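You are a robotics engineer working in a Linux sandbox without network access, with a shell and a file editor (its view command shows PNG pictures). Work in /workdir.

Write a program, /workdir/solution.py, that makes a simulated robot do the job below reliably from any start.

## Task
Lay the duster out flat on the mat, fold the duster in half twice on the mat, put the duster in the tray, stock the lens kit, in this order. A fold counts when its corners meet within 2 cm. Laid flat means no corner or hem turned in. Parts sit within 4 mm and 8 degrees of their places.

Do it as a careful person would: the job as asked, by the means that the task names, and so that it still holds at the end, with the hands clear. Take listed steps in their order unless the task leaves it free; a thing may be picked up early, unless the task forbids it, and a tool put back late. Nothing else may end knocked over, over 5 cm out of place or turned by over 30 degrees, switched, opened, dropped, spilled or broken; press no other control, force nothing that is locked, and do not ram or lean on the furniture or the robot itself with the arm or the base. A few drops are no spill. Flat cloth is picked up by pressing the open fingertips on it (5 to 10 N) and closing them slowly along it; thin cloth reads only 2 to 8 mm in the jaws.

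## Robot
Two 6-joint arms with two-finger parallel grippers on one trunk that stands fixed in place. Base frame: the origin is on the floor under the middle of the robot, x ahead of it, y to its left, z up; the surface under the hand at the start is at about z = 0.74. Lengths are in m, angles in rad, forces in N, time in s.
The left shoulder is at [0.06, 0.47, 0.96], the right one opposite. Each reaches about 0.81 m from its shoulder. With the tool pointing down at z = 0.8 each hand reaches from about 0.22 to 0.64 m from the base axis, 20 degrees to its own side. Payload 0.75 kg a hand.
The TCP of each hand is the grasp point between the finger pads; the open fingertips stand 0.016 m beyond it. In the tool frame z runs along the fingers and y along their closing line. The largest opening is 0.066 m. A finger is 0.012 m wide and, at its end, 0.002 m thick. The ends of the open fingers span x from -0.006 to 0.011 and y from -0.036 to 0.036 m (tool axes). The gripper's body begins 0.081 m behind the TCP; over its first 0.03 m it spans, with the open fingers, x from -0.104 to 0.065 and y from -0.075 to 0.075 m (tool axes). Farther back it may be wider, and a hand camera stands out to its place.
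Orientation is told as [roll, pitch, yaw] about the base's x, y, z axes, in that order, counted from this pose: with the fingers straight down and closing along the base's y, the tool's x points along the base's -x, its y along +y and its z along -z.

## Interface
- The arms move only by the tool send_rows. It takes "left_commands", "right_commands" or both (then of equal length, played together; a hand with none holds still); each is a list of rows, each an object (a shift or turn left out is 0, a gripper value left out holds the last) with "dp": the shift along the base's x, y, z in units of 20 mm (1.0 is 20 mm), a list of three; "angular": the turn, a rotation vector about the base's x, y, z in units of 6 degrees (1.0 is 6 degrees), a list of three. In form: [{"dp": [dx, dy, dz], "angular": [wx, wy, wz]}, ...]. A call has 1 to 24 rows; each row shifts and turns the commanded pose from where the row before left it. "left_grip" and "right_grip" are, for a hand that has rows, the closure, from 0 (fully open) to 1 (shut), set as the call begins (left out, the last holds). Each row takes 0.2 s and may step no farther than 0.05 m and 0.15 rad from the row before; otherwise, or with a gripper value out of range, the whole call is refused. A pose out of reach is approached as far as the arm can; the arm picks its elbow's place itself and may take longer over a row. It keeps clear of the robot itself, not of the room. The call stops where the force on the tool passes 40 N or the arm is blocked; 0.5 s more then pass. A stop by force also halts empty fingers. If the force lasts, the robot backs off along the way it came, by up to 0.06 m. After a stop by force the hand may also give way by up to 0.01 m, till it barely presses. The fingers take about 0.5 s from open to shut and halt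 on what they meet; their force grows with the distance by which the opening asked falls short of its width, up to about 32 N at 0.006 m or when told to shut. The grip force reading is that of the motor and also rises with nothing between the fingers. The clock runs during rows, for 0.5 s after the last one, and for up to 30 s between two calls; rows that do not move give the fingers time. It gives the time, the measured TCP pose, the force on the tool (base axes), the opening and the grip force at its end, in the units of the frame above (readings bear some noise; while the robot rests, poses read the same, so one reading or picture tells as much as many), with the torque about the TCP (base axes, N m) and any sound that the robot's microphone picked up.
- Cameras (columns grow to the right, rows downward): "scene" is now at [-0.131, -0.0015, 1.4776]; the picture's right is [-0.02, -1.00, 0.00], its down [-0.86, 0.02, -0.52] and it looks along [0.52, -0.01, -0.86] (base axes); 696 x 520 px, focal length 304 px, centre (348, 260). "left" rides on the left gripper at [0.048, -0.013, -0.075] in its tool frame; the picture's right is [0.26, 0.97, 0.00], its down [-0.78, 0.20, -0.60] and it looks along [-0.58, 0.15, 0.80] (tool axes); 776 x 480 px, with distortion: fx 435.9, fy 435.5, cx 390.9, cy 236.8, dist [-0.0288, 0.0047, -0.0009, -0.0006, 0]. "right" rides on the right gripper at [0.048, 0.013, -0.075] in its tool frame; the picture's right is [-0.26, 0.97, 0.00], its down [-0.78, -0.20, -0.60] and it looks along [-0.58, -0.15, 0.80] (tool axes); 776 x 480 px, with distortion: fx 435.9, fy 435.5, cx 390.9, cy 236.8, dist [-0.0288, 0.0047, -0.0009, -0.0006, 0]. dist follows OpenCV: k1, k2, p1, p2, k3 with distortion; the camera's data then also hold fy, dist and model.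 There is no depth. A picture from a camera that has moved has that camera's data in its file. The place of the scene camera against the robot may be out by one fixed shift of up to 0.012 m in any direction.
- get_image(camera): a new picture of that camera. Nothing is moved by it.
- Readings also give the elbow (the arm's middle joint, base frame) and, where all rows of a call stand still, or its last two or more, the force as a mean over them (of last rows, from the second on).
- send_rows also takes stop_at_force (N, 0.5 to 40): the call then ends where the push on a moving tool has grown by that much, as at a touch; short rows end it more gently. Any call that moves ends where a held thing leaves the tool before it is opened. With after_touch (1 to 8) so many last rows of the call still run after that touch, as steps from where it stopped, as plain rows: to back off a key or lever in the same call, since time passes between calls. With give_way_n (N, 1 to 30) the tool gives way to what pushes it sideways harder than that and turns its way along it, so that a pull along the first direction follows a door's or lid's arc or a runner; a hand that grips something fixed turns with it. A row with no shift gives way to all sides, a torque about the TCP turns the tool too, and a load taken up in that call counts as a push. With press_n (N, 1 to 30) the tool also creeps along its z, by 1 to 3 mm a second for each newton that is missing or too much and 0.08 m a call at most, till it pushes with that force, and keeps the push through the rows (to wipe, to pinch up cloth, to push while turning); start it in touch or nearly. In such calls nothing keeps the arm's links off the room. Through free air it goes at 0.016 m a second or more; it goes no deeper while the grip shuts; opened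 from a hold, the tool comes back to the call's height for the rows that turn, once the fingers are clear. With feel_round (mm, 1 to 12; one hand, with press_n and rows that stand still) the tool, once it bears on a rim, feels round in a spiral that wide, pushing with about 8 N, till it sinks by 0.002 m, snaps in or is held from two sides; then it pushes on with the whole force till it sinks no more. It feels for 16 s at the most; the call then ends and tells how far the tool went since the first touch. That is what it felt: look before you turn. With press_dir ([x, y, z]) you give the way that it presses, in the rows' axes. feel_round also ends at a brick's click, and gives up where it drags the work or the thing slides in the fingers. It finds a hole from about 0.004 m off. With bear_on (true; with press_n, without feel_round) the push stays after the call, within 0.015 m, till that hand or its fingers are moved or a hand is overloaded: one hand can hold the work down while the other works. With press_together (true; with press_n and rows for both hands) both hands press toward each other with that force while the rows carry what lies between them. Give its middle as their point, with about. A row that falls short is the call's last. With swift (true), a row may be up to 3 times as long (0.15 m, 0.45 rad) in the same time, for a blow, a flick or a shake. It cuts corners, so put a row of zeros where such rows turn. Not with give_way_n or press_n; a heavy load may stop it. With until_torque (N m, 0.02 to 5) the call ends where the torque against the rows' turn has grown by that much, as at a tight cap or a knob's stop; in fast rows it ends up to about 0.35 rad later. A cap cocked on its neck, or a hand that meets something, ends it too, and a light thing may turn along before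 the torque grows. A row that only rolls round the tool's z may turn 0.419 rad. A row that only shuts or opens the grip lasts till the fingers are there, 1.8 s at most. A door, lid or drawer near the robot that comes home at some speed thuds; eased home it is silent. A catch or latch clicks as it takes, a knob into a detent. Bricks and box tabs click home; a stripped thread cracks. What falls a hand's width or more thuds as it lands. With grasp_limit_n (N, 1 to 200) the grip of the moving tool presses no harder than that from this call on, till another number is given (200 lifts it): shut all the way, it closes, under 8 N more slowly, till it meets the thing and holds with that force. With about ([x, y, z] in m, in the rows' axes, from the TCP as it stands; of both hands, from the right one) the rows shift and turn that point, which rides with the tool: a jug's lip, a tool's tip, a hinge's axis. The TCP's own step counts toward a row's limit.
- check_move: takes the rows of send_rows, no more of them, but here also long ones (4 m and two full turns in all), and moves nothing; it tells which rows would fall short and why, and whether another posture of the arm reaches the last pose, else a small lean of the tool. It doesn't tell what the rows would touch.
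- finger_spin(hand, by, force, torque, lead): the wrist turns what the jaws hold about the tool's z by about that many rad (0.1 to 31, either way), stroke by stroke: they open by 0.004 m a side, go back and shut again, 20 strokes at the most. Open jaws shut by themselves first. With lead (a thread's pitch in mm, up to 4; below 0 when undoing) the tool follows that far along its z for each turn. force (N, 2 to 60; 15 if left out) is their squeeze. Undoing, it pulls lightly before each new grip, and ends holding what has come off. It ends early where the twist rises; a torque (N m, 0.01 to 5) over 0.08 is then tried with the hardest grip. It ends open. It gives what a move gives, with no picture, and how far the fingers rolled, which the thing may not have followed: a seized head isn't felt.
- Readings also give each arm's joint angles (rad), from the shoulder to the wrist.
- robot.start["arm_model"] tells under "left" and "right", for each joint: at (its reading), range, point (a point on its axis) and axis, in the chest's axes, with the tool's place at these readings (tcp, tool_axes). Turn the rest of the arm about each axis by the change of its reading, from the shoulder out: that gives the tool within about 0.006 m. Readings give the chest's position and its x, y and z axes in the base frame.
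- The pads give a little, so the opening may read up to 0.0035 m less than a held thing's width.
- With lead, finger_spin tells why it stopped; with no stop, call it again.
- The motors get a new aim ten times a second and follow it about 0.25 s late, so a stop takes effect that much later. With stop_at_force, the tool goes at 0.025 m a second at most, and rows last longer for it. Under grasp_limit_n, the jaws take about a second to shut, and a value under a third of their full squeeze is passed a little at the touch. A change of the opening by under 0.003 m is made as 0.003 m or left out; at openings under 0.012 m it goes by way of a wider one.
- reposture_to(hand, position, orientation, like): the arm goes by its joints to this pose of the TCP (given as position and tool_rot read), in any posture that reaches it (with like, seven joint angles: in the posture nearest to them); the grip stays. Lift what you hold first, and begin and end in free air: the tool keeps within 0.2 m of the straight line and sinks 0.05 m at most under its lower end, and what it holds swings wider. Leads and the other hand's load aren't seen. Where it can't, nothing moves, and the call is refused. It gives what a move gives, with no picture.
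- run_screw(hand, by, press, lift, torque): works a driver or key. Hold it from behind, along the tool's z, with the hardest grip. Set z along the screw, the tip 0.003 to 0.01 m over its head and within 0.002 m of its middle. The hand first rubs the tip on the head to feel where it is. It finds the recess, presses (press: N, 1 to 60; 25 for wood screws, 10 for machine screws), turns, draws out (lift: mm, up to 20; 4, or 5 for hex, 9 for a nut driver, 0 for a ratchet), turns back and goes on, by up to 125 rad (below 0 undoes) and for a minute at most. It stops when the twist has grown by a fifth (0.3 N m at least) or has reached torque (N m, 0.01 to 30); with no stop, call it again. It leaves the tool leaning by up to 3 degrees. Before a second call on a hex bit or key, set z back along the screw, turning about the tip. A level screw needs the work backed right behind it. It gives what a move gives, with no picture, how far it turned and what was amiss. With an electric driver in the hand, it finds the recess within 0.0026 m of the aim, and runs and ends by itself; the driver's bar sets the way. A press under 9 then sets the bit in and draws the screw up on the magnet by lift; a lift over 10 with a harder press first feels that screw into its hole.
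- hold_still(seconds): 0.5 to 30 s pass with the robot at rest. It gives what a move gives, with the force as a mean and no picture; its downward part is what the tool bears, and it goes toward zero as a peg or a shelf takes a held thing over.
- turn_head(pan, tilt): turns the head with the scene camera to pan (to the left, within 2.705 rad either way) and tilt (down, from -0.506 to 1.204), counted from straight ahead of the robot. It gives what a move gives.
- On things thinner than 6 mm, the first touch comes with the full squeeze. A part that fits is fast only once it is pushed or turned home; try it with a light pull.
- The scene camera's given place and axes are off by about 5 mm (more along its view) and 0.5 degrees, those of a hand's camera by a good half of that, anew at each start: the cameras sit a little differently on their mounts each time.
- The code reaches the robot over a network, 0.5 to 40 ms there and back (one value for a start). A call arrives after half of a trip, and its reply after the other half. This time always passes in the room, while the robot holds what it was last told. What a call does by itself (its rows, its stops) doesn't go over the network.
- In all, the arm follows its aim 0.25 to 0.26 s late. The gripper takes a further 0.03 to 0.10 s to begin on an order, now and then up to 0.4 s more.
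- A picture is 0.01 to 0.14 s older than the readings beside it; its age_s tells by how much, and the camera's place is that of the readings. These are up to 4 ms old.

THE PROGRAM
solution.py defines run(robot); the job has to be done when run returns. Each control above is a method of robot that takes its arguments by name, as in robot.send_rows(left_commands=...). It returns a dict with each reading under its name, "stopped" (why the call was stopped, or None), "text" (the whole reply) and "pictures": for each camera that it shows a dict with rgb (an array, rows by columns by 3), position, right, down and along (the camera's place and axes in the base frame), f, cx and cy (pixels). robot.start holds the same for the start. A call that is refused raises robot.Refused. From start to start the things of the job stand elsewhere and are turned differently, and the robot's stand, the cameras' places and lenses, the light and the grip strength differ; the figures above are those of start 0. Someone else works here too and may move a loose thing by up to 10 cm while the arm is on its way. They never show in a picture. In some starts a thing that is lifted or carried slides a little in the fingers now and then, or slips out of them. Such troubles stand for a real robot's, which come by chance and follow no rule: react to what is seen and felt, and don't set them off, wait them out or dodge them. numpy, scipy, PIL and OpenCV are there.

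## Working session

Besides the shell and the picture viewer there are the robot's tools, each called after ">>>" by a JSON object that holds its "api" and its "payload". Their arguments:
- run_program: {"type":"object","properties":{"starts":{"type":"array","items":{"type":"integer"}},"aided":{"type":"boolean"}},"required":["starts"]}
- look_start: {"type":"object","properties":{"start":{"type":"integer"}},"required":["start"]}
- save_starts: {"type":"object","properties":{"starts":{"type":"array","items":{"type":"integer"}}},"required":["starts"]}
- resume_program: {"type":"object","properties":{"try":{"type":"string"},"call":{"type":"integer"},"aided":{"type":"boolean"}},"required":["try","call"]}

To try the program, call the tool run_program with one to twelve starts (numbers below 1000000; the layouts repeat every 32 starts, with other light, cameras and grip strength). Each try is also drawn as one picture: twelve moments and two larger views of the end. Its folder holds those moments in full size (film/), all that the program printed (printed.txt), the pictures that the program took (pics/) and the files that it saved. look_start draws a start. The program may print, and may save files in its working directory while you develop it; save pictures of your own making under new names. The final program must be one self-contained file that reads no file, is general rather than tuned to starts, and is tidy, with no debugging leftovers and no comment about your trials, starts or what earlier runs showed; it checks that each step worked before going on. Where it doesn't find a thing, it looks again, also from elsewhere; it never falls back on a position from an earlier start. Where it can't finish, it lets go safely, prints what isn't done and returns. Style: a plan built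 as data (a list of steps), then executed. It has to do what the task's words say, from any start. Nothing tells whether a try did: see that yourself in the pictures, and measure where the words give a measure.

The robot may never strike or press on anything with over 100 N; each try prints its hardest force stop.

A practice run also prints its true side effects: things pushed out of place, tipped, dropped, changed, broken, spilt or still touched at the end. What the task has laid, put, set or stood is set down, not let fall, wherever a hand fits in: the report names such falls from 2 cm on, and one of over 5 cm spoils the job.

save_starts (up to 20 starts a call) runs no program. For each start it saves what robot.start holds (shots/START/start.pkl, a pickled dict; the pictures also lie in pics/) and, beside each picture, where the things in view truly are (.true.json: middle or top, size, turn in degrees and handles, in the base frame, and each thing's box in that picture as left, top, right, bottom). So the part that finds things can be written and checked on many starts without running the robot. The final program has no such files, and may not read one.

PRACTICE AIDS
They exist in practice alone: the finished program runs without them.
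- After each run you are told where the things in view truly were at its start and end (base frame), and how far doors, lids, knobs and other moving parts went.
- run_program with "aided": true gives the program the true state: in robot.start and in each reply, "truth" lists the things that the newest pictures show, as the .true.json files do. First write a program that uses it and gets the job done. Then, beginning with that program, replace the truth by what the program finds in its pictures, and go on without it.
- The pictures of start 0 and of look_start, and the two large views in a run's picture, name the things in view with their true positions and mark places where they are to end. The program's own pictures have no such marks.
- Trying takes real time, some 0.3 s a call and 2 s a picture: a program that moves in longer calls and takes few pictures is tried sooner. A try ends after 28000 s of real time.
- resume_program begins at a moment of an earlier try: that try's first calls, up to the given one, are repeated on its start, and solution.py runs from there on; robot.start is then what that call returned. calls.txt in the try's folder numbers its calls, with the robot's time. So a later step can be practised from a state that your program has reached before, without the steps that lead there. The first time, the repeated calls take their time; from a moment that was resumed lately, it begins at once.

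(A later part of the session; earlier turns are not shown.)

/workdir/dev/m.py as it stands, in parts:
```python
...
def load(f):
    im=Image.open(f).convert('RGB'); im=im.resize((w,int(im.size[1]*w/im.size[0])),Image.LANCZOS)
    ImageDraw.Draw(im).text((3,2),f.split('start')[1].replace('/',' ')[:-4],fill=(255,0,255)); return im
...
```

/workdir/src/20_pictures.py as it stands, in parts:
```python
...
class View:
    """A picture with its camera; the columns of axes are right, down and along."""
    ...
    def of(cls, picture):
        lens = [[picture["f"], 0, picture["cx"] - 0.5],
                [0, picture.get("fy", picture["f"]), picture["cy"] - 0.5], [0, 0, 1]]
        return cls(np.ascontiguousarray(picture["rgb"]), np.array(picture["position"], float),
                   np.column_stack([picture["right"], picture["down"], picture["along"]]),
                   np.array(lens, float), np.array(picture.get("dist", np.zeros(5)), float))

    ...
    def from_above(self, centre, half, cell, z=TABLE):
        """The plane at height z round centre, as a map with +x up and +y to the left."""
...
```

```bash
cd /workdir; cat src/50_spread.py src/60_fold.py; cat dev/x6.py dev/x7.py dev/t1.py dev/l.sh dev/cal.py dev/m.py
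```

```text
# ---------------------------------------------------------------- spreading the duster

def duster_outline(rig, mat, note=""):
    """The duster's outline on the table, as the scene camera sees it."""
    view = rig.look("scene")
    chart = view.from_above(mat, 0.33, 0.0015, TABLE + 0.002)
    mask = largest(opened(duster_mask(chart.rgb), 3))
    if mask.sum() < 500:
        raise Failed("the duster is not in sight")
    outline = outline_of(chart, mask)
    vp(view, chart, f"{note} A={area_of(outline):.4f}", [tip.point for tip in tips_of(outline)])  #D
    return outline


def area_of(outline):
    return cv2.contourArea(outline.astype(np.float32))


def hanging_shape(rig, hands):
    """How far the duster hangs below the fingertips, and the area that it spans."""
    top = np.mean([rig.tips(hand) for hand in hands], axis=0)
    view = rig.look("scene")
    frame = [top + [0, y, z] for y, z in [(-0.25, 0.02), (0.25, 0.02), (0.25, -0.55), (-0.25, -0.55)]]
    below = cv2.fillConvexPoly(np.zeros(view.rgb.shape[:2]), view.project(frame).round().astype(np.int32), 1) > 0
    pixels = pixels_of(largest(opened(duster_mask(view.rgb), 2) & below))
    if len(pixels) < 50:
        return SIDE, 0.0
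    rays = view.rays(pixels)
    points = view.position + rays * (top[0] - view.position[0]) / rays[:, :1]
    area = area_of(cv2.convexHull(points[:, 1:].astype(np.float32)))
    save("s", view.rgb[0:360, 170:530], [view.project(c) - [170, 0] for c in own()], f"D={top[2] - points[:, 2].min():.3f} A={area:.3f} {[off_corner(rig.tips(h)) for h in hands]}")  #D
    return np.clip(top[2] - points[:, 2].min(), 0.15, 0.43), area


def hands_holding(rig):
    return [hand for hand in HANDS if holding(rig, hand)]


def take_an_end(rig, mat):
    """Pinch any end of the duster with the left hand."""
    rig.park()
    options = []
    for tip in tips_of(duster_outline(rig, mat, "start"), bluntest=160):
        wrist = Hold.across(tip).wrist("left")
        if wrist is not None and tip.point[1] > mat[1] - MAT_HALF[1] + 0.02:
            options.append((tip.angle + wrist[0], tip))
    if options:
        pinch(rig, {"left": Hold.across(min(options, key=lambda option: option[0])[1])})


def hand_over(rig, mat):
    """Trail the duster out with the left hand and take its trailing tip with the right.

    Returns the length of cloth between the hands.
    """
    landing = np.array([mat[0] - 0.15, min(mat[1] - 0.12, 0.13)])
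    way = towards(45)
    rig.park(["right"])
    rig.move({"left": [tips_at(rig.tips("left"), max(0.95, rig.tips("left")[2]), rig.pose("left")[3]),
                       tips_at(landing + [0, 0.03], 1.23, -45, 50)]})
    rig.stay(["left"], rows=4)
    length, _ = hanging_shape(rig, ["left"])
    pulled = length - 0.11
    rig.move({"left": [tips_at(landing - 0.07 * way, TABLE + length + 0.02, -45, 40),
                       tips_at(landing + 0.03 * way, TABLE + length - 0.07, -45, 30),
                       tips_at(landing + pulled * way, TABLE + 0.06, -30, 10)]}, step=0.03)
    for _ in range(4):
        if not holding(rig, "left"):
            return 0.0
        outline = duster_outline(rig, mat, "trailed")
        short = landing @ way - np.min(outline @ way)
        if short < 0.012:
            break
        pulled += min(short, 0.07)
        rig.move({"left": tips_at(landing + pulled * way, TABLE + 0.06, -30, 10)}, step=0.02)
    tips = [tip for tip in tips_of(outline, bluntest=150) if Hold.across(tip).wrist("right")]
    if tips:
        pinch(rig, {"right": Hold.across(min(tips, key=lambda tip: tip.point @ way))})
    return span(rig)


def abreast(rig, hands, y, width, x, z, tilt, lean=None):
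    """Poses for the hands on a line across the table, the right one at y."""
    poses = {}
    for hand in hands:
        pose = rig.pose(hand)
        p = (x, y + width if hand == "left" else y)
        yaw = 85 if hand == "right" or pose[3] > bearing(hand, pose) + 20 else -90
        poses[hand] = tips_at(p, z, yaw, tilt, bearing(hand, p) if lean is None else lean)
    return poses


def carry(rig, hands, y, width, stations, **options):
    poses = [abreast(rig, hands, y, width, *station) for station in stations]
    rig.move({hand: [pose[hand] for pose in poses] for hand in hands}, **options)


def hang(rig, mat, hands):
    """Hang the duster taut from the hands. Returns its width, depth and area."""
    width = min(span(rig), 0.40) - 0.01 if len(hands) == 2 else 0.0
    hung = abreast(rig, hands, min(mat[1] - 0.14, 0.06), width, mat[0] - 0.04, 1.15 if width else 1.2, 35)
    rig.move({hand: [rig.pose(hand) + np.r_[0.10 * UP, 0, 0, 0], hung[hand]] for hand in hands})
    if width:
        width = stretch(rig, 0.43) - 0.006
    else:
        rig.stay(hands, rows=4)
    return (width, *hanging_shape(rig, hands))


def farthest_x(y):
    """How far ahead the right hand gets at y when it is raised."""
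    return SHOULDER["right"][0] + np.sqrt(0.755 ** 2 - (y - SHOULDER["right"][1]) ** 2)


def lay(rig, hands, y, width, depth, touch, ending):
    """Let the hanging cloth touch down at x = touch and trail it towards the robot through the last stations."""
    touch = min(touch, farthest_x(y))
    log("LAY", width, depth, y, touch)  #D
    carry(rig, hands, y, width, [(touch, TABLE + depth + 0.04, 35), (touch - 0.06, TABLE + depth - 0.03, 35), *ending],
          step=0.025)


def next_corner(rig, outline):
    """The trailing tip that most likely ends the hem that starts in the right hand."""
    held = rig.tips("right")[:2]
    options = []
    for tip in tips_of(outline):
        hem = tip.point - held
        if hem[0] > 0.1 and norm(hem) > 0.2 and Hold.across(tip).wrist("left"):
            options.append((max(0, abs(norm(hem) - SIDE + 0.015) - 0.015) * 1000
                            + 0.5 * abs(tip.angle - 90) + 0.5 * heading(hem), tip))
    log("NEXT", [(cost, tip.point, norm(tip.point - held), tip.angle, off_corner(tip.point)) for cost, tip in options])  #D
    return min(options, key=lambda option: option[0])[1] if options else None


def take_next_corner(rig, mat, hands, width, depth):
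    """Lay the hanging cloth down, and take its trailing corner with the left hand."""
    y = np.clip(max(mat[1] - 0.15, 0.03), mat[1] - 0.18, mat[1] + 0.25 - width)
    near = mat[0] - MAT_HALF[0]
    rest = max(0.02, depth - 0.24)
    lay(rig, hands, y, width, depth, near + depth + 0.07, [(near + 0.03, TABLE + rest + 0.03, 25), (near, TABLE + rest, 25)])
    if "left" in hands:
        let_go(rig, ["left"])
    rig.park(["left"])
    if holding(rig, "right"):
        corner = next_corner(rig, duster_outline(rig, mat, "laid"))
        if corner is None:
            let_go(rig, ["right"])
        else:
            pinch(rig, {"left": Hold.across(corner)})


def lay_over_edge(rig, mat, width, depth):
    """Trail the hanging cloth out till its held hem is past the table's edge, where it unfurls when let go."""
    edge = mat[0] - MAT_HALF[0] - 0.025
    lay(rig, HANDS, mat[1] - 0.16, width, depth, edge + 0.40,
        [(edge + 0.03, TABLE + 0.08, 10), (edge - 0.04, TABLE + 0.06, 20, 180), (edge - 0.04, TABLE + 0.016, 30, 180)])
    rig.stay(HANDS, grip=dict.fromkeys(HANDS, 0.03))
    rig.shift({hand: np.array([0.04, 0, 0.08]) for hand in HANDS})


def open_out(rig, mat):
    """Pass the duster from corner to corner till it hangs open, and lay it with two free corners within reach."""
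    rounds = 0
    for _ in range(14):
        hands = hands_holding(rig)
        log("ROUND", rig.state["time"], hands, rounds)  #D
        if not hands:
            take_an_end(rig, mat)
        elif hands == ["left"]:
            rounds = 0
            if hand_over(rig, mat) < 0.25 and holding(rig, "right"):
                let_go(rig, ["left"])
                rig.park(["left"])
        else:
            width, depth, area = hang(rig, mat, hands)
            if hands_holding(rig) != hands:
                continue
            if area > 0.064 and len(hands) == 2:
                lay_over_edge(rig, mat, width, depth)
                return
            if len(hands) == 2 and (rounds >= 1 or width < 0.2):
                let_go(rig, ["right"])
                continue
            rounds += len(hands) == 2
            take_next_corner(rig, mat, hands, width, depth)
    raise Failed("the duster would not open")


def far_corners(outline):
    """The left and right end of the far hem, or None."""
    middle = outline.mean(0)
    options = []
    for left, right in permutations(tips_of(outline, bluntest=145), 2):
        hem = left.point - right.point
        ahead = towards(heading(hem) - 90)
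        if 0.22 < norm(hem) < 0.34 and ahead[0] > 0.75 and (left.point - middle) @ ahead > 0.03:
            options.append((abs(norm(hem) - SIDE) * 1000 + 0.5 * (abs(left.angle - 90) + abs(right.angle - 90))
                            + 500 * np.max((outline - left.point) @ ahead), left, right))
    return min(options, key=lambda option: option[0])[1:] if options else None


def turn_over(rig, mat):
    """Hang the duster by its far hem and trail it out till that hem drops over the table's edge."""
    rig.park()
    corners = far_corners(duster_outline(rig, mat, "open"))
    if corners is None:
        return False
    along = unit(corners[0].point - corners[1].point)
    ahead = towards(heading(along) - 90)
    holds = {hand: Hold(Tip(tip.point, unit(ahead + SIDE_OF[hand] * along), 90), heading(along),
                        -0.005 * ahead - 0.02 * SIDE_OF[hand] * along) for hand, tip in zip(HANDS, corners)}
    if not all(hold.wrist(hand) for hand, hold in holds.items()) or not pinch(rig, holds):
        return False
    width, depth, area = hang(rig, mat, HANDS)
    if area < 0.064 or len(hands_holding(rig)) < 2:
        return False
    lay_over_edge(rig, mat, width, depth)
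    return True


def draw_onto_mat(rig, mat):
    """Pull the duster onto the mat by its far corners."""
    for _ in range(10):
        rig.park()
        corners = far_corners(duster_outline(rig, mat, "draw"))
        if corners is None:
            return
        strokes = {}
        for hand, tip in zip(HANDS, corners):
            goal = mat + [SIDE - MAT_HALF[0] + 0.004, -0.034 + SIDE_OF[hand] * (SIDE / 2 - 0.003)]
            strokes[hand] = (tip.point - [0.009, 0.009 * SIDE_OF[hand]], goal - tip.point)
        if max(norm(shift) for _, shift in strokes.values()) < 0.01:
            return
        start, shift = strokes["right"]
        share = next((share for share in np.arange(1, 0.25, -0.05) if stroke_wrist("right", start, share * shift)), 0)
        log("DRAW", strokes, share)  #D
        if share * norm(shift) > 0.02:
            drag(rig, {hand: (start, share * shift) for hand, (start, shift) in strokes.items()})
        else:
            (_, ahead), (start, shift) = sorted(strokes.values(), key=lambda stroke: norm(stroke[1]))
            drag(rig, {"left": (start, shift * min(1, 1 - (norm(ahead) - 0.02) / norm(shift)))})


@dataclass
class Sheet:
    """The four-sided figure that an outline follows; corners run far left, far right, near right, near left."""
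    corners: np.ndarray
    gaps: np.ndarray
    waviness: float

    @classmethod
    def of(cls, outline):
        box = cv2.boxPoints(cv2.minAreaRect(outline.astype(np.float32))).astype(float)
        box = box[np.argsort(-wrap(heading((box - box.mean(0)).T) + 90))]
        corners = np.roll(box, -np.argmax(box @ [1, 1]), 0)
        for tolerance in (0.015, 0.005):
            lines = []
            for start, end in zip(corners, np.roll(corners, -1, 0)):
                along = unit(end - start)
                s, d = ((outline - start) @ np.c_[along, along[::-1] * [-1, 1]]).T
                near = (np.abs(d) < tolerance) & (s > 0.012) & (s < norm(end - start) - 0.012)
                slope, offset = np.polyfit(s[near], d[near], 1) if near.sum() > 15 else (0, 0)
                normal = along[::-1] * [-1, 1] - slope * along
                lines.append(np.r_[normal, normal @ start + offset])
            lines = np.array(lines)
            corners = np.array([np.linalg.solve(lines[[i - 1, i], :2], lines[[i - 1, i], 2]) for i in range(4)])
        return cls(corners, np.array([norm(outline - corner, axis=1).min() for corner in corners]),
                   np.abs(outline @ lines[:, :2].T - lines[:, 2]).min(1).max())

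    @property
    def sides(self):
        return norm(np.roll(self.corners, -1, 0) - self.corners, axis=1)


def sheet_seen(rig, mat, note=""):
    rig.park()
    sheet = Sheet.of(duster_outline(rig, mat, note))
    log("SHEET", note, sheet.corners, sheet.sides, sheet.gaps, sheet.waviness, [off_corner(c) for c in sheet.corners])  #D
    return sheet


def lies_flat(sheet):
    return np.all(np.abs(sheet.sides - SIDE) < 0.012) and sheet.gaps.max() < 0.012 and sheet.waviness < 0.01


def spread(rig, mat):
    open_out(rig, mat)
    for _ in range(3):
        if turn_over(rig, mat):
            draw_onto_mat(rig, mat)
            if lies_flat(sheet_seen(rig, mat, "flat?")):
                return
            raise Failed("not flat")  #D
        else:
            open_out(rig, mat)
    raise Failed("the duster would not lie flat")


# ---------------------------------------------------------------- folding

def pinch_at(rig, spots, wrists, opening=0.048):
    """Pinch up a pleat at each hand's spot. True if every hand has it."""
    rig.move({hand: tips_at(spot, 0.88, *wrists[hand]) for hand, spot in spots.items()})
    return not close_on(rig, spots, wrists, opening)


def crest_poses(right, along, width, z, wrists, lean=(0, 0)):
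    """Poses with the fingertips on a level line that starts at the right hand; wrists are (turn, tilt) against it."""
    return {hand: leant(tips_at(right + width * towards(along) * (hand == "left"), z, along + wrists[hand][0],
                                wrists[hand][1], along), np.array(lean)) for hand in HANDS}


def trail_down(rig, along, end, way, run, wrists, over=20, floor=TABLE):
    """Lift the held crest till the cloth hangs free, turn it to the heading along, and trail it down.

    The right hand travels in the direction way for the length run, and ends over end.
    """
    right, line = rig.tips("right")[:2], (rig.tips("left") - rig.tips("right"))[:2]
    width, begun = norm(line) + 0.002, heading(line)
    stations = [crest_poses(right, begun, width, 0.92, wrists)]
    stations += [crest_poses(right + share * (end - run * way - right), begun + share * (along - begun), width, 0.92, wrists)
                 for share in np.linspace(0, 1, 7)[1:]]
    rig.move({hand: [station[hand] for station in stations] for hand in HANDS}, step=0.025)
    hanging_shape(rig, HANDS); log("HUNG", own(), span(rig), width)  #D
    course = [(1, 0.145, 0), (0.75, 0.118, 5), (0.45, 0.075, 12), (0.2, 0.035, 18), (0, 0.014, 20)]
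    stations = [crest_poses(end - share * run * way, along, width, floor + height, wrists, -tilt * way * over / 20)
                for share, height, tilt in course]
    rig.move({hand: [station[hand] for station in stations] for hand in HANDS}, step=0.015)
    rig.settle(stations[-1], 0.004)
    hanging_shape(rig, HANDS); log("DOWN", own(), span(rig))  #D
    rig.stay(HANDS, grip=dict.fromkeys(HANDS, 0.02))
    rig.shift({hand: at(0.02 * way, 0.01) for hand in HANDS}, step=0.01)
    rig.rise(HANDS, 0.86)


def fold_once(rig, mat):
    far_left, far_right, near_right, near_left = sheet_seen(rig, mat, "before").corners
    far_left, far_right, near_right, near_left = [own()[off_corner(c)[0], :2] for c in (far_left, far_right, near_right, near_left)]  #D
    left, right = (far_left + near_left) / 2, (far_right + near_right) / 2
    along = unit(left - right)
    spots = {"left": left - 0.012 * along, "right": right + 0.012 * along}
    tilt = wrist_for("right", spots["right"], heading(along), 0)[2]
    if not pinch_at(rig, spots, {"left": (heading(along), 10), "right": (heading(along), tilt)}):
        raise Failed("missed")
    end = np.array([mat[0] - MAT_HALF[0] + 0.025, max(mat[1] - MAT_HALF[1] + 0.035, 0.02)])
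    trail_down(rig, 0, end, towards(-90), 0.2, {"left": (0, 10), "right": (0, 10)})


def border_ahead(view, inside, way, z, reach=0.06):
    """The first place past the cloth on the line from a point inside it, or None."""
    line = inside + np.arange(0, reach, 0.0004)[:, None] * way
    cloth = sample(duster_mask(view.rgb), view.project(np.c_[line, np.full(len(line), z)]))
    return line[np.argmin(cloth)] if cloth[0] and not cloth[-1] else None


def border_near(rig, hand, point, outward, wrist, z):
    """Look closely where the cloth ends, near a point of its border."""
    pose = viewpoint(point, TABLE, *wrist)
    rig.move({hand: [np.r_[pose[:2], 0.88, pose[3:]], pose]}, grip={hand: FULL_OPENING})
    view = rig.look(hand)
    border = border_ahead(view, point - 0.025 * outward, outward, z, 0.04)
    save("h", view.rgb, [view.project(at(p, z)) for p in (point, border) if p is not None]); log("BORDER", point, border)  #D
    if border is None:
        raise Failed("the duster's edge is not where it was")
    return border


def fold_twice(rig, mat):
    far_left, far_right, near_right, near_left = sheet_seen(rig, mat, "once").corners
    hem, crease = (far_left + near_left) / 2, (far_right + near_right) / 2
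    hem[0] = crease[0] = own()[:, 0].mean()  #D
    across = unit(hem - crease)
    along = heading(across)
    wrists = {"left": (along - 180, 30), "right": (along, 30)}
    crease[1], hem[1] = 0.006, 0.158  #D
    rig.move({"left": tips_at(hem + 0.03 * across, 0.86, *wrists["left"]), "right": tips_at(crease, 0.86, *wrists["right"])})
    rig.move({"left": tips_at(hem + 0.02 * across, 0.77, *wrists["left"])}, grip={"left": 0.048})
    touch_down(rig, {"right": crease + 0.035 * across}, wrists, 0.066)
    hp(rig, "left", "down")  #D
    rig.shift({"right": at(-0.009 * across, 0)}, step=0.006, **PRESS)
    hp(rig, "left", "bared")  #D
    rig.shift({"right": 0.035 * UP})
    hp(rig, "left", "bared"); log(own())  #D
    touch_down(rig, {"left": hem - 0.001 * across, "right": crease + 0.000 * across}, wrists, 0.044)
    shut_on(rig, HANDS)
    end = np.array([mat[0] - 0.13, crease[1] + 0.01])
    trail_down(rig, 90, end, towards(180), 0.2, {"left": (-180, -32), "right": (0, 32)}, 8)
def run(robot):
    rig=Rig(robot); mat=survey(rig); spread(rig,mat); fold_once(rig,mat); fold_twice(rig,mat); put_in_tray(rig,mat)
def run(robot):
    rig,mat=resumed(robot); fold_twice(rig,mat); sheet_seen(rig,mat,'twice'); sv(rig)
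def sv(rig,t=''): save('s',rig.look('scene').rgb[130:380,200:480],scale=2,text=t)
def trial(rig,name,spot,yaw,tilt,opening,mode,lift=0.03,h='left',lean=None,back=True):
    H=[h]; pose=tips_at(np.array(spot),TABLE+0.009,yaw,tilt,lean); P=PRESS
    rig.move({h:[pose+np.r_[z*UP,0,0,0] for z in (0.09,0.04,0.012)]},grip={h:opening}); rig.settle({h:pose},0.002); press_level(rig,H)
    hp(rig,h,name); log('TRIAL',name,'at',rig.tips(h),rig.force(h)); t=rig.state['time']
    if mode=='F': rig.stay(H,grip={h:0.012},**P); rig.shift({h:0.001*UP},rows=3,grip={h:0})
    if mode=='G': rig.stay(H,grip={h:0},grasp_limit_n=30,**P)
    if mode=='H': rig.shift({h:np.array([0.001,0,0])},rows=6,grip={h:0},**P)
    w=(rig.width(h),rig.state[h+'_grip_force'],rig.state['time']-t)
    rig.shift({h:lift*UP}); rig.stay(H); hp(rig,h,name); sv(rig,name); log('TRIAL',name,mode,w,rig.width(h),rig.state[h+'_grip_force'],own())
    if back: rig.shift({h:(0.004-lift)*UP}); rig.stay(H,grip={h:0.04}); rig.rise(H,0.84)
#!/bin/bash
# l.sh RUN_START [max lines] [width] : log without picture lines, capped
grep -v '  pic' /workdir/runs/${1/_/_start}/log.txt | cut -c1-${3:-230} | head -${2:-70}
# cal.py RUN:CALL ... : prints a snippet with each try's calibration, keyed by the time at that call
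import sys,re,ast,numpy as np
out={}
for a in sys.argv[1:]:
    r,c=a.split(':'); d='/workdir/runs/'+r.replace('_','_start')
    t=[float(l.split()[1]) for l in open(d+'/calls.txt') if l.split()[0]==c][0]
    l=[l for l in open(d+'/log.txt') if l.startswith('calibrated')][0]
    mat,e=ast.literal_eval('('+l[len('calibrated'):l.index('rms')].strip().replace('] [[','], [[',1)+')')
    E={'scene':np.r_[np.radians(e[0][0]),np.array(e[0][1])/1000,0,0,0].round(5).tolist()}
    for h,j,p in e[1:]: E[h]=np.r_[np.radians(j),np.array(p)/1000].round(5).tolist()
    out[t]=(mat,E)
print('CAL=',out)
print('''def resumed(robot):
    rig=Rig(robot); mat,E=CAL[min(CAL,key=lambda t:abs(t-robot.start['time']))]; rig.errors={k:np.array(v) for k,v in E.items()}
    log('calibrated',np.array(mat),[(c, np.degrees(e[:6]).round(2).tolist(), (e[6:] * 1000).round(1).tolist()) if c != "scene" else (np.degrees(e[:3]).round(2).tolist(), (e[3:6] * 1000).round(1).tolist()) for c, e in rig.errors.items()],'rms')
    return rig,np.array(mat)''')
import sys,glob,os,re
from PIL import Image, ImageDraw
# m.py run cols width prefixes [first last] : montage in shooting order; cols=0 gives one row per start
run,cols,w,pre=sys.argv[1],int(sys.argv[2]),int(sys.argv[3]),sys.argv[4].split(',')
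lo,hi=(int(sys.argv[5]),int(sys.argv[6])) if len(sys.argv)>5 else (0,999)
ds=[d for r in run.split(',') for d in sorted(glob.glob('/workdir/runs/'+(r+'_*' if '_' not in r else r.replace('_','_start'))),key=lambda d:int(d.split('start')[1]))]
num=lambda f:int(f[-7:-4])
rows=[sorted([f for p in pre for f in glob.glob(f'{d}/{p}_[0-9][0-9][0-9].png') if lo<=num(f)<=hi],key=num) for d in ds]
if cols: rows=[r[i:i+cols] for r in rows for i in range(0,len(r),cols)]
rows=[r for r in rows if r]
def load(f):
    im=Image.open(f).convert('RGB'); im=im.resize((w,int(im.size[1]*w/im.size[0])),Image.LANCZOS)
    ImageDraw.Draw(im).text((3,2),f.split('start')[1].replace('/',' ')[:-4],fill=(255,0,255)); return im
ims=[[load(f) for f in r] for r in rows]; hs=[max(i.size[1] for i in r) for r in ims]
W=Image.new('RGB',(w*max(map(len,rows)),sum(hs)))
for y,r in enumerate(ims):
    for x,im in enumerate(r): W.paste(im,(x*w,sum(hs[:y])))
W.save('/workdir/pics/a.png'); print(W.size)
```

View /workdir/start0/pics/000_scene.png

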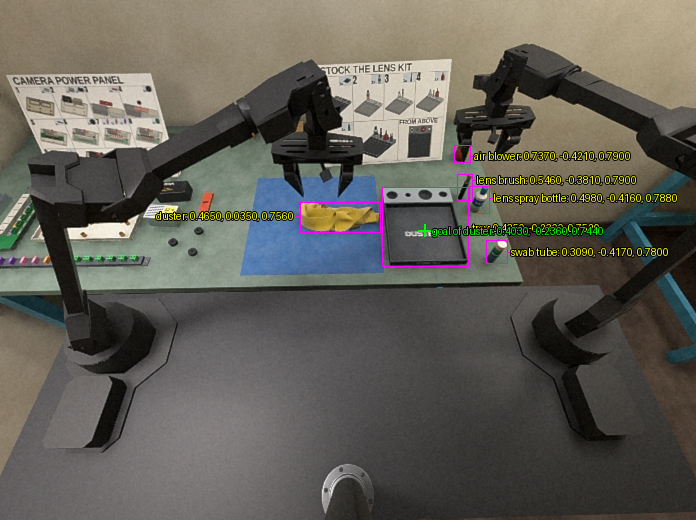

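```bash
cd /workdir; python3 - <<'E'
import json
t=json.load(open('shots/1/pics/000_scene.true.json'))
print(type(t))
for x in (t if isinstance(t,list) else t.get('things',t)):
    print(json.dumps(x)[:600])
E
ls shots/1/pics; ls runs | tail -30
```

```text
<class 'dict'>
{"name": "duster", "centre": [0.448, 0.166, 0.763], "corners": [[0.369, 0.222, 0.741], [0.519, 0.05, 0.745], [0.553, 0.121, 0.755], [0.381, 0.251, 0.768]], "top_z": 0.802, "own_corners": [[0.369, 0.222, 0.741], [0.459, 0.182, 0.742], [0.532, 0.06, 0.741], [0.54, 0.192, 0.742]], "lies_open": 0.2, "box": [303, 272, 375, 315]}
{"name": "mat", "top": [0.463, 0.189, 0.741], "size": [0.4, 0.38], "yaw": -90.0}
{"name": "tray", "top": [0.403, -0.136, 0.744], "size": [0.206, 0.206], "yaw": -90.0}
{"name": "lens spray bottle", "centre": [0.439, -0.324, 0.788], "size": [0.032, 0.032, 0.096], "yaw": 95.0, "tilt": 0, "foot_top_z": [0.74, 0.836], "box": [493, 303, 515, 330]}
{"name": "lens brush", "centre": [0.584, -0.278, 0.79], "size": [0.016, 0.016, 0.101], "yaw": -62.0, "tilt": 0, "foot_top_z": [0.74, 0.841], "box": [475, 262, 490, 287]}
{"name": "air blower", "centre": [0.647, -0.208, 0.79], "size": [0.042, 0.042, 0.1], "yaw": 89.0, "tilt": 0, "foot_top_z": [0.74, 0.84], "box": [448, 247, 464, 272]}
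{"name": "swab tube", "centre": [0.651, -0.292, 0.78], "size": [0.024, 0.024, 0.081], "yaw": 47.0, "tilt": 0, "foot_top_z": [0.74, 0.821], "box": [476, 251, 491, 273]}
{"name": "tray", "centre": [0.435, -0.136, 0.752], "size": [0.216, 0.28, 0.024], "yaw": -90.0, "tilt": 0, "foot_top_z": [0.74, 0.764], "box": [394, 272, 479, 366]}
000_left.json
000_left.png
000_left.true.json
000_right.json
000_right.png
000_right.true.json
000_scene.json
000_scene.png
000_scene.true.json
018_start4
019_start12
020_start4
021_start1
021_start12
021_start2
021_start30
021_start5
021_start8
022_start0
022_start1
022_start12
022_start2
022_start30
022_start4
022_start5
022_start8
023_start1
024_start1
025_start1
026_start1
027_start1
028_start1
029_start1
030_start1
031_start1
032_start1
033_start1
034_start1
035_start1
```

```bash
cd /workdir; python3 - <<'E'
import pickle, numpy as np, cv2
for s in (1,2,12):
    D=pickle.load(open(f'runs/012_start{s}/D.pkl','rb'))
    print(type(D), len(D))
    if isinstance(D,list):
        for d in D: print({k:(v if not hasattr(v,'shape') else v.shape) for k,v in d.items() if k in('tag','cam','camera','hand')}, list(d.keys())) if isinstance(d,dict) else print(type(d), [type(x) for x in d])
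    break
E
python3 - <<'E'
import json,glob
import numpy as np
for s in range(32):
    seen={}
    for c in ('scene','left','right'):
        t=json.load(open(f'/workdir/shots/{s}/pics/000_{c}.true.json'))
        for x in t.get('things',[]):
            k=x['name']+('2' if x['name']=='tray' and 'top' in x else '')
            seen[k]=x
    m=seen['mat']['top']
    print(s,m[:2],'tray',seen['tray']['centre'][:2],seen['tray']['yaw'],*[ (n.split()[-1],seen[n]['centre'][:2]) for n in ('lens spray bottle','lens brush','air blower','swab tube') if n in seen], [k for k in seen if k not in ('mat','tray','tray2','duster','lens spray bottle','lens brush','air blower','swab tube')])
E
```

```text
<class 'list'> 22
{'tag': 'hi'} ['tag', 'h', 'c', 'truth', 'last']
{'tag': 'touch'} ['tag', 'h', 'c', 'truth', 'last']
{'tag': 'hi'} ['tag', 'h', 'c', 'truth', 'last']
{'tag': 'touch'} ['tag', 'h', 'c', 'truth', 'last']
{'tag': 'hi'} ['tag', 'h', 'c', 'truth', 'last']
{'tag': 'touch'} ['tag', 'h', 'c', 'truth', 'last']
{'tag': 'mat'} ['tag', 'h', 'c', 'truth', 'last']
{'tag': 'mat'} ['tag', 'h', 'c', 'truth', 'last']
{'tag': 'mat'} ['tag', 'h', 'c', 'truth', 'last']
{'tag': 'hi'} ['tag', 'h', 'c', 'truth', 'last']
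{'tag': 'touch'} ['tag', 'h', 'c', 'truth', 'last']
{'tag': 'hi'} ['tag', 'h', 'c', 'truth', 'last']
{'tag': 'touch'} ['tag', 'h', 'c', 'truth', 'last']
{'tag': 'hi'} ['tag', 'h', 'c', 'truth', 'last']
{'tag': 'touch'} ['tag', 'h', 'c', 'truth', 'last']
{'tag': 'mat'} ['tag', 'h', 'c', 'truth', 'last']
{'tag': 'mat'} ['tag', 'h', 'c', 'truth', 'last']
{'tag': 'mat'} ['tag', 'h', 'c', 'truth', 'last']
{'tag': 'kit'} ['tag', 'h', 'c', 'truth', 'last']
{'tag': 'kit'} ['tag', 'h', 'c', 'truth', 'last']
{'tag': 'kit'} ['tag', 'h', 'c', 'truth', 'last']
{'tag': 'kit'} ['tag', 'h', 'c', 'truth', 'last']
0 [0.463, 0.089] tray [0.435, -0.236] -90.0 ('bottle', [0.498, -0.416]) ('brush', [0.546, -0.381]) ('blower', [0.737, -0.421]) ('tube', [0.309, -0.417]) []
1 [0.463, 0.189] tray [0.435, -0.136] -90.0 ('bottle', [0.439, -0.324]) ('brush', [0.584, -0.278]) ('blower', [0.647, -0.208]) ('tube', [0.651, -0.292]) []
2 [0.513, 0.089] tray [0.485, -0.236] -90.0 ('bottle', [0.444, -0.391]) ('brush', [0.662, -0.441]) ('blower', [0.713, -0.398]) ('tube', [0.37, -0.423]) []
3 [0.463, 0.089] tray [0.435, -0.236] -90.0 ('bottle', [0.622, -0.447]) ('brush', [0.629, -0.357]) ('blower', [0.317, -0.422]) ('tube', [0.501, -0.386]) []
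4 [0.463, 0.189] tray [0.435, -0.136] -90.0 ('bottle', [0.651, -0.227]) ('brush', [0.651, -0.314]) ('blower', [0.402, -0.309]) ('tube', [0.541, -0.339]) []
5 [0.463, 0.189] tray [0.435, -0.136] -90.0 ('bottle', [0.314, -0.331]) ('brush', [0.646, -0.291]) ('blower', [0.58, -0.361]) ('tube', [0.619, -0.131]) []Traceback (most recent call last):
  File "<stdin>", line 10, in <module>
KeyError: 'mat'
```

```bash
cd /workdir; python3 - <<'E'
import json,glob
import numpy as np
for s in range(6,32):
    seen={}
    for c in ('scene','left','right'):
        t=json.load(open(f'/workdir/shots/{s}/pics/000_{c}.true.json'))
        for x in t.get('things',[]):
            k=x['name']+('2' if x['name']=='tray' and 'top' in x else '')
            seen[k]=x
    print(s,'tray',seen.get('tray',{}).get('centre',[0,0])[:2],*[ (n.split()[-1],seen[n]['centre'][:2]) for n in ('lens spray bottle','lens brush','air blower','swab tube') if n in seen])
E
python3 - <<'E'
import pickle, numpy as np, cv2
ims=[]
for s in (1,2,12):
    D=pickle.load(open(f'/workdir/runs/012_start{s}/D.pkl','rb'))
    row=[]
    for d in D:
        if d['tag']=='kit':
            c=d['c']; 
            if s==1 and not row: print(type(c), c.keys() if isinstance(c,dict) else c.__dict__.keys())
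            row.append(cv2.resize(np.ascontiguousarray(c['rgb'][::-1,::-1]),(500,309),interpolation=cv2.INTER_AREA))
    ims.append(np.hstack(row))
cv2.imwrite('/workdir/pics/a.png',np.vstack(ims)[...,::-1])
E
```

```text
6 tray [0.435, -0.136] ('bottle', [0.379, -0.305]) ('brush', [0.687, -0.238]) ('blower', [0.324, -0.383]) ('tube', [0.498, -0.342])
7 tray [0.435, -0.236] ('bottle', [0.543, -0.41]) ('brush', [0.602, -0.443]) ('blower', [0.358, -0.425]) ('tube', [0.774, -0.432])
8 tray [0.485, -0.086] ('bottle', [0.515, -0.265]) ('brush', [0.654, -0.163]) ('blower', [0.416, -0.238]) ('tube', [0.534, -0.32])
9 tray [0.485, -0.236] ('bottle', [0.34, -0.385]) ('brush', [0.706, -0.423]) ('blower', [0.59, -0.414]) ('tube', [0.459, -0.435])
10 tray [0.435, -0.136] ('bottle', [0.467, -0.305]) ('brush', [0.634, -0.18]) ('blower', [0.297, -0.337]) ('tube', [0.631, -0.354])
11 tray [0.435, -0.236] ('bottle', [0.301, -0.41]) ('brush', [0.595, -0.415]) ('blower', [0.465, -0.397]) ('tube', [0.399, -0.384])
12 tray [0.435, -0.186] ('bottle', [0.618, -0.238]) ('brush', [0.716, -0.339]) ('blower', [0.48, -0.356]) ('tube', [0.376, -0.4])
13 tray [0.435, -0.136] ('bottle', [0.365, -0.346]) ('brush', [0.664, -0.28]) ('blower', [0.678, -0.135]) ('tube', [0.306, -0.293])
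14 tray [0.435, -0.136] ('bottle', [0.441, -0.347]) ('brush', [0.614, -0.277]) ('blower', [0.531, -0.345]) ('tube', [0.404, -0.297])
15 tray [0.435, -0.136] ('bottle', [0.308, -0.312]) ('brush', [0.642, -0.296]) ('blower', [0.549, -0.329]) ('tube', [0.461, -0.336])
16 tray [0.435, -0.236] ('bottle', [0.389, -0.39]) ('brush', [0.6, -0.418]) ('blower', [0.483, -0.431]) ('tube', [0.645, -0.372])
17 tray [0, 0] ('bottle', [0.599, -0.444]) ('brush', [0.63, -0.372]) ('blower', [0.359, -0.412]) ('tube', [0.623, -0.248])
18 tray [0.435, -0.136] ('bottle', [0.516, -0.298]) ('brush', [0.608, -0.312]) ('blower', [0.381, -0.335]) ('tube', [0.441, -0.304])
19 tray [0.435, -0.136] ('bottle', [0.736, -0.311]) ('brush', [0.471, -0.355]) ('blower', [0.301, -0.322]) ('tube', [0.66, -0.261])
20 tray [0.435, -0.136] ('bottle', [0.655, -0.171]) ('brush', [0.522, -0.287]) ('blower', [0.566, -0.349]) ('tube', [0.385, -0.322])
21 tray [0.435, -0.186] ('bottle', [0.501, -0.388]) ('brush', [0.529, -0.328]) ('blower', [0.427, -0.365]) ('tube', [0.296, -0.332])
22 tray [0.435, -0.136] ('bottle', [0.636, -0.139]) ('brush', [0.656, -0.241]) ('blower', [0.312, -0.326]) ('tube', [0.46, -0.285])
23 tray [0.435, -0.186] ('bottle', [0.507, -0.349]) ('brush', [0.518, -0.397]) ('blower', [0.67, -0.334]) ('tube', [0.296, -0.348])
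24 tray [0.485, -0.236] ('bottle', [0.387, -0.427]) ('brush', [0.633, -0.421]) ('blower', [0.695, -0.317]) ('tube', [0.315, -0.45])
25 tray [0.435, -0.236] ('bottle', [0.344, -0.417]) ('brush', [0.474, -0.38]) ('blower', [0.419, -0.406]) ('tube', [0.544, -0.415])
26 tray [0.435, -0.136] ('bottle', [0.436, -0.295]) ('brush', [0.609, -0.235]) ('blower', [0.516, -0.336]) ('tube', [0.356, -0.3])
27 tray [0.435, -0.136] ('bottle', [0.518, -0.297]) ('brush', [0.589, -0.336]) ('blower', [0.657, -0.151]) ('tube', [0.308, -0.306])
28 tray [0.435, -0.136] ('bottle', [0.397, -0.317]) ('brush', [0.641, -0.306]) ('blower', [0.659, -0.179]) ('tube', [0.325, -0.307])
29 tray [0.435, -0.236] ('bottle', [0.307, -0.397]) ('brush', [0.617, -0.385]) ('blower', [0.716, -0.402]) ('tube', [0.458, -0.396])
30 tray [0.435, -0.036] ('bottle', [0.296, -0.193]) ('brush', [0.572, -0.243]) ('blower', [0.407, -0.235]) ('tube', [0.505, -0.21])
31 tray [0.485, -0.236] ('bottle', [0.759, -0.42]) ('brush', [0.596, -0.441]) ('blower', [0.334, -0.438]) ('tube', [0.549, -0.434])
<class 'dict'> dict_keys(['position', 'right', 'down', 'along', 'f', 'cx', 'cy', 'fy', 'dist', 'model', 'age_s', 'rgb'])
```

View /workdir/pics/a.png

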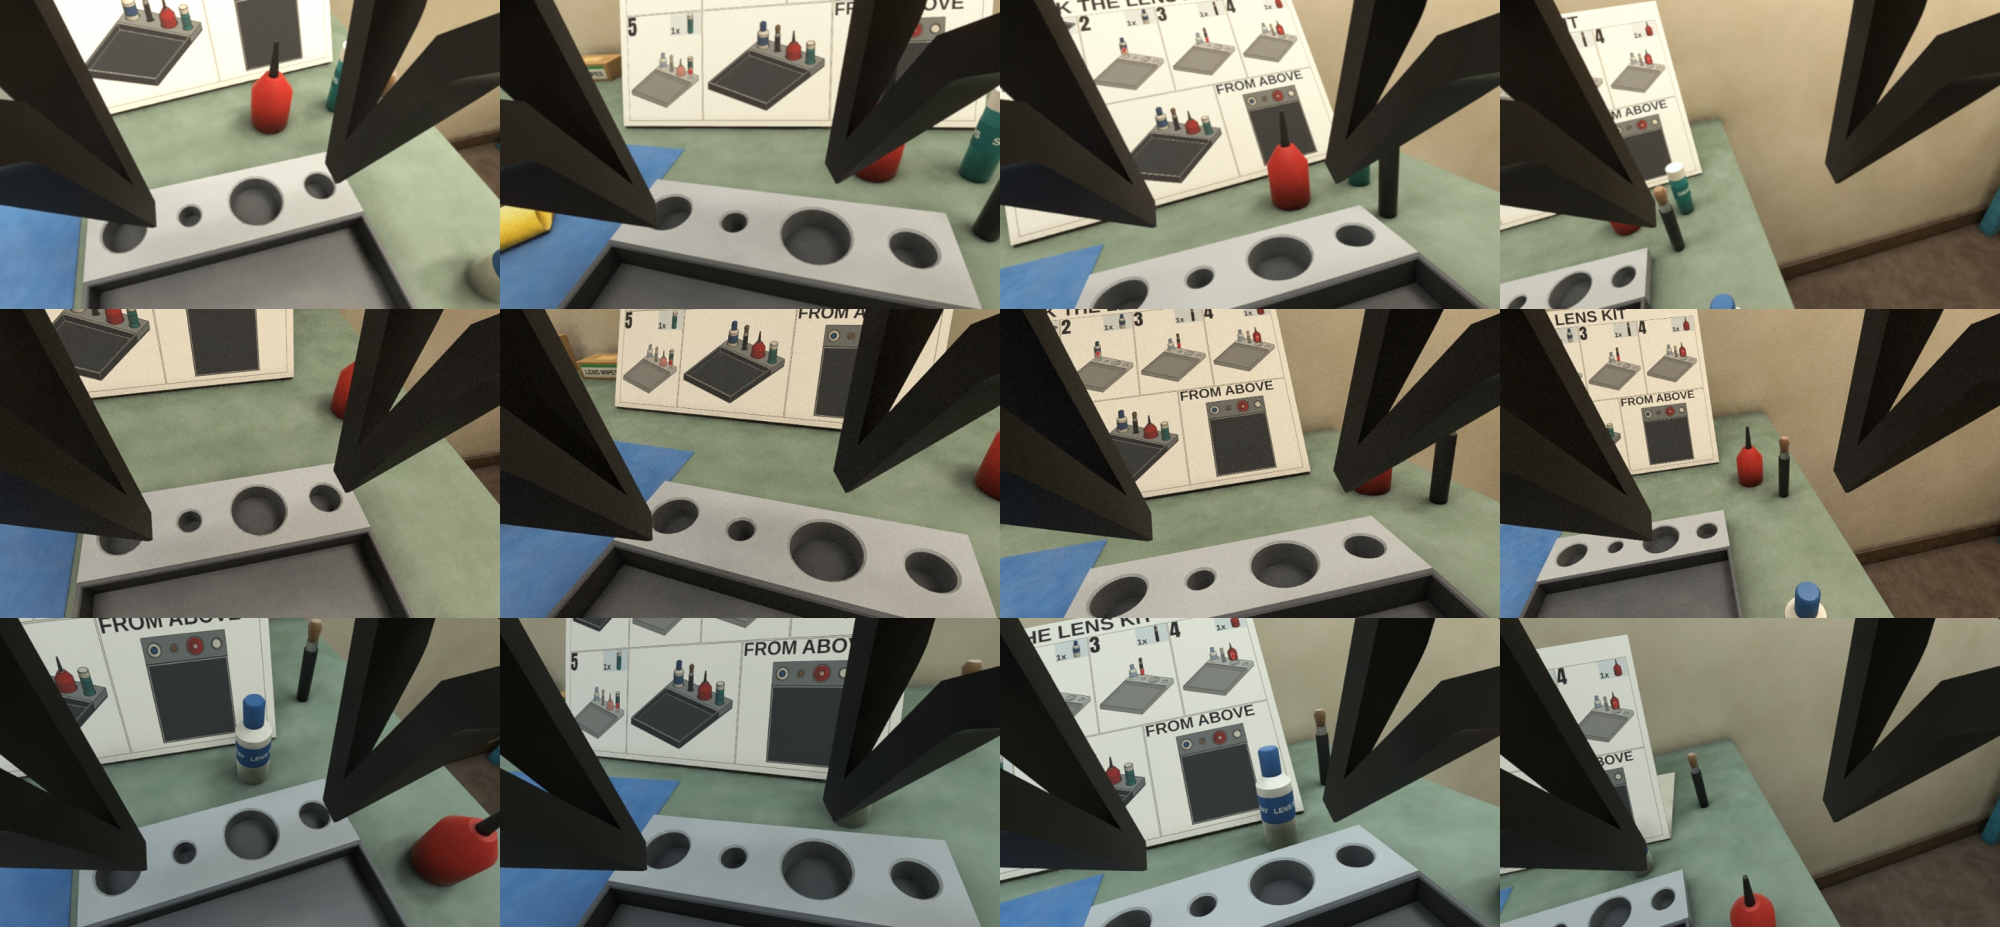

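```bash
cd /workdir; cat src/10_geometry.py src/20_pictures.py > /tmp/g.py; cat > /tmp/k1.py <<'E'
exec(open('/tmp/g.py').read())
import pickle
ims=[]
for s,ty in ((1,(0.435,-0.136)),(2,(0.485,-0.236)),(12,(0.435,-0.186))):
    D=[d for d in pickle.load(open(f'/workdir/runs/012_start{s}/D.pkl','rb')) if d['tag']=='kit']
    row=[]
    for d in D[:2]:
        v=View.of(d['c']); m=v.from_above([ty[0]+0.108,ty[1]],0.13,0.00025,0.764)
        im=m.rgb[300:740].copy()
        for k in range(0,1040,40):
            cv2.line(im,(k,0),(k,8),(255,0,0))
        for k in range(20,440,40): cv2.line(im,(0,k),(8,k),(255,0,0))
        row.append(im)
        print(s,v.position,d['last']['right_position'],d['last']['right_tool_rot'])
    ims.append(np.hstack(row))
cv2.imwrite('/workdir/pics/a.png',np.vstack(ims)[...,::-1])
E
python3 /tmp/k1.py
```

```text
1 [ 0.4432 -0.1247  0.9721] [0.4913, -0.1391, 0.8966] [-0.01, 0.0, -0.003]
1 [ 0.4251 -0.1597  0.9138] [0.4915, -0.1376, 0.8573] [0.004, -0.323, 0.51]
2 [ 0.4922 -0.2256  0.9717] [0.5407, -0.2392, 0.8959] [-0.005, 0.003, 0.009]
2 [ 0.4744 -0.2596  0.9129] [0.5414, -0.2364, 0.8567] [0.009, -0.326, 0.52]
12 [ 0.4466 -0.1791  0.9762] [0.4938, -0.1924, 0.9008] [-0.005, 0.011, -0.004]
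12 [ 0.4253 -0.2126  0.9163] [0.4913, -0.1886, 0.8604] [0.012, -0.321, 0.506]
```

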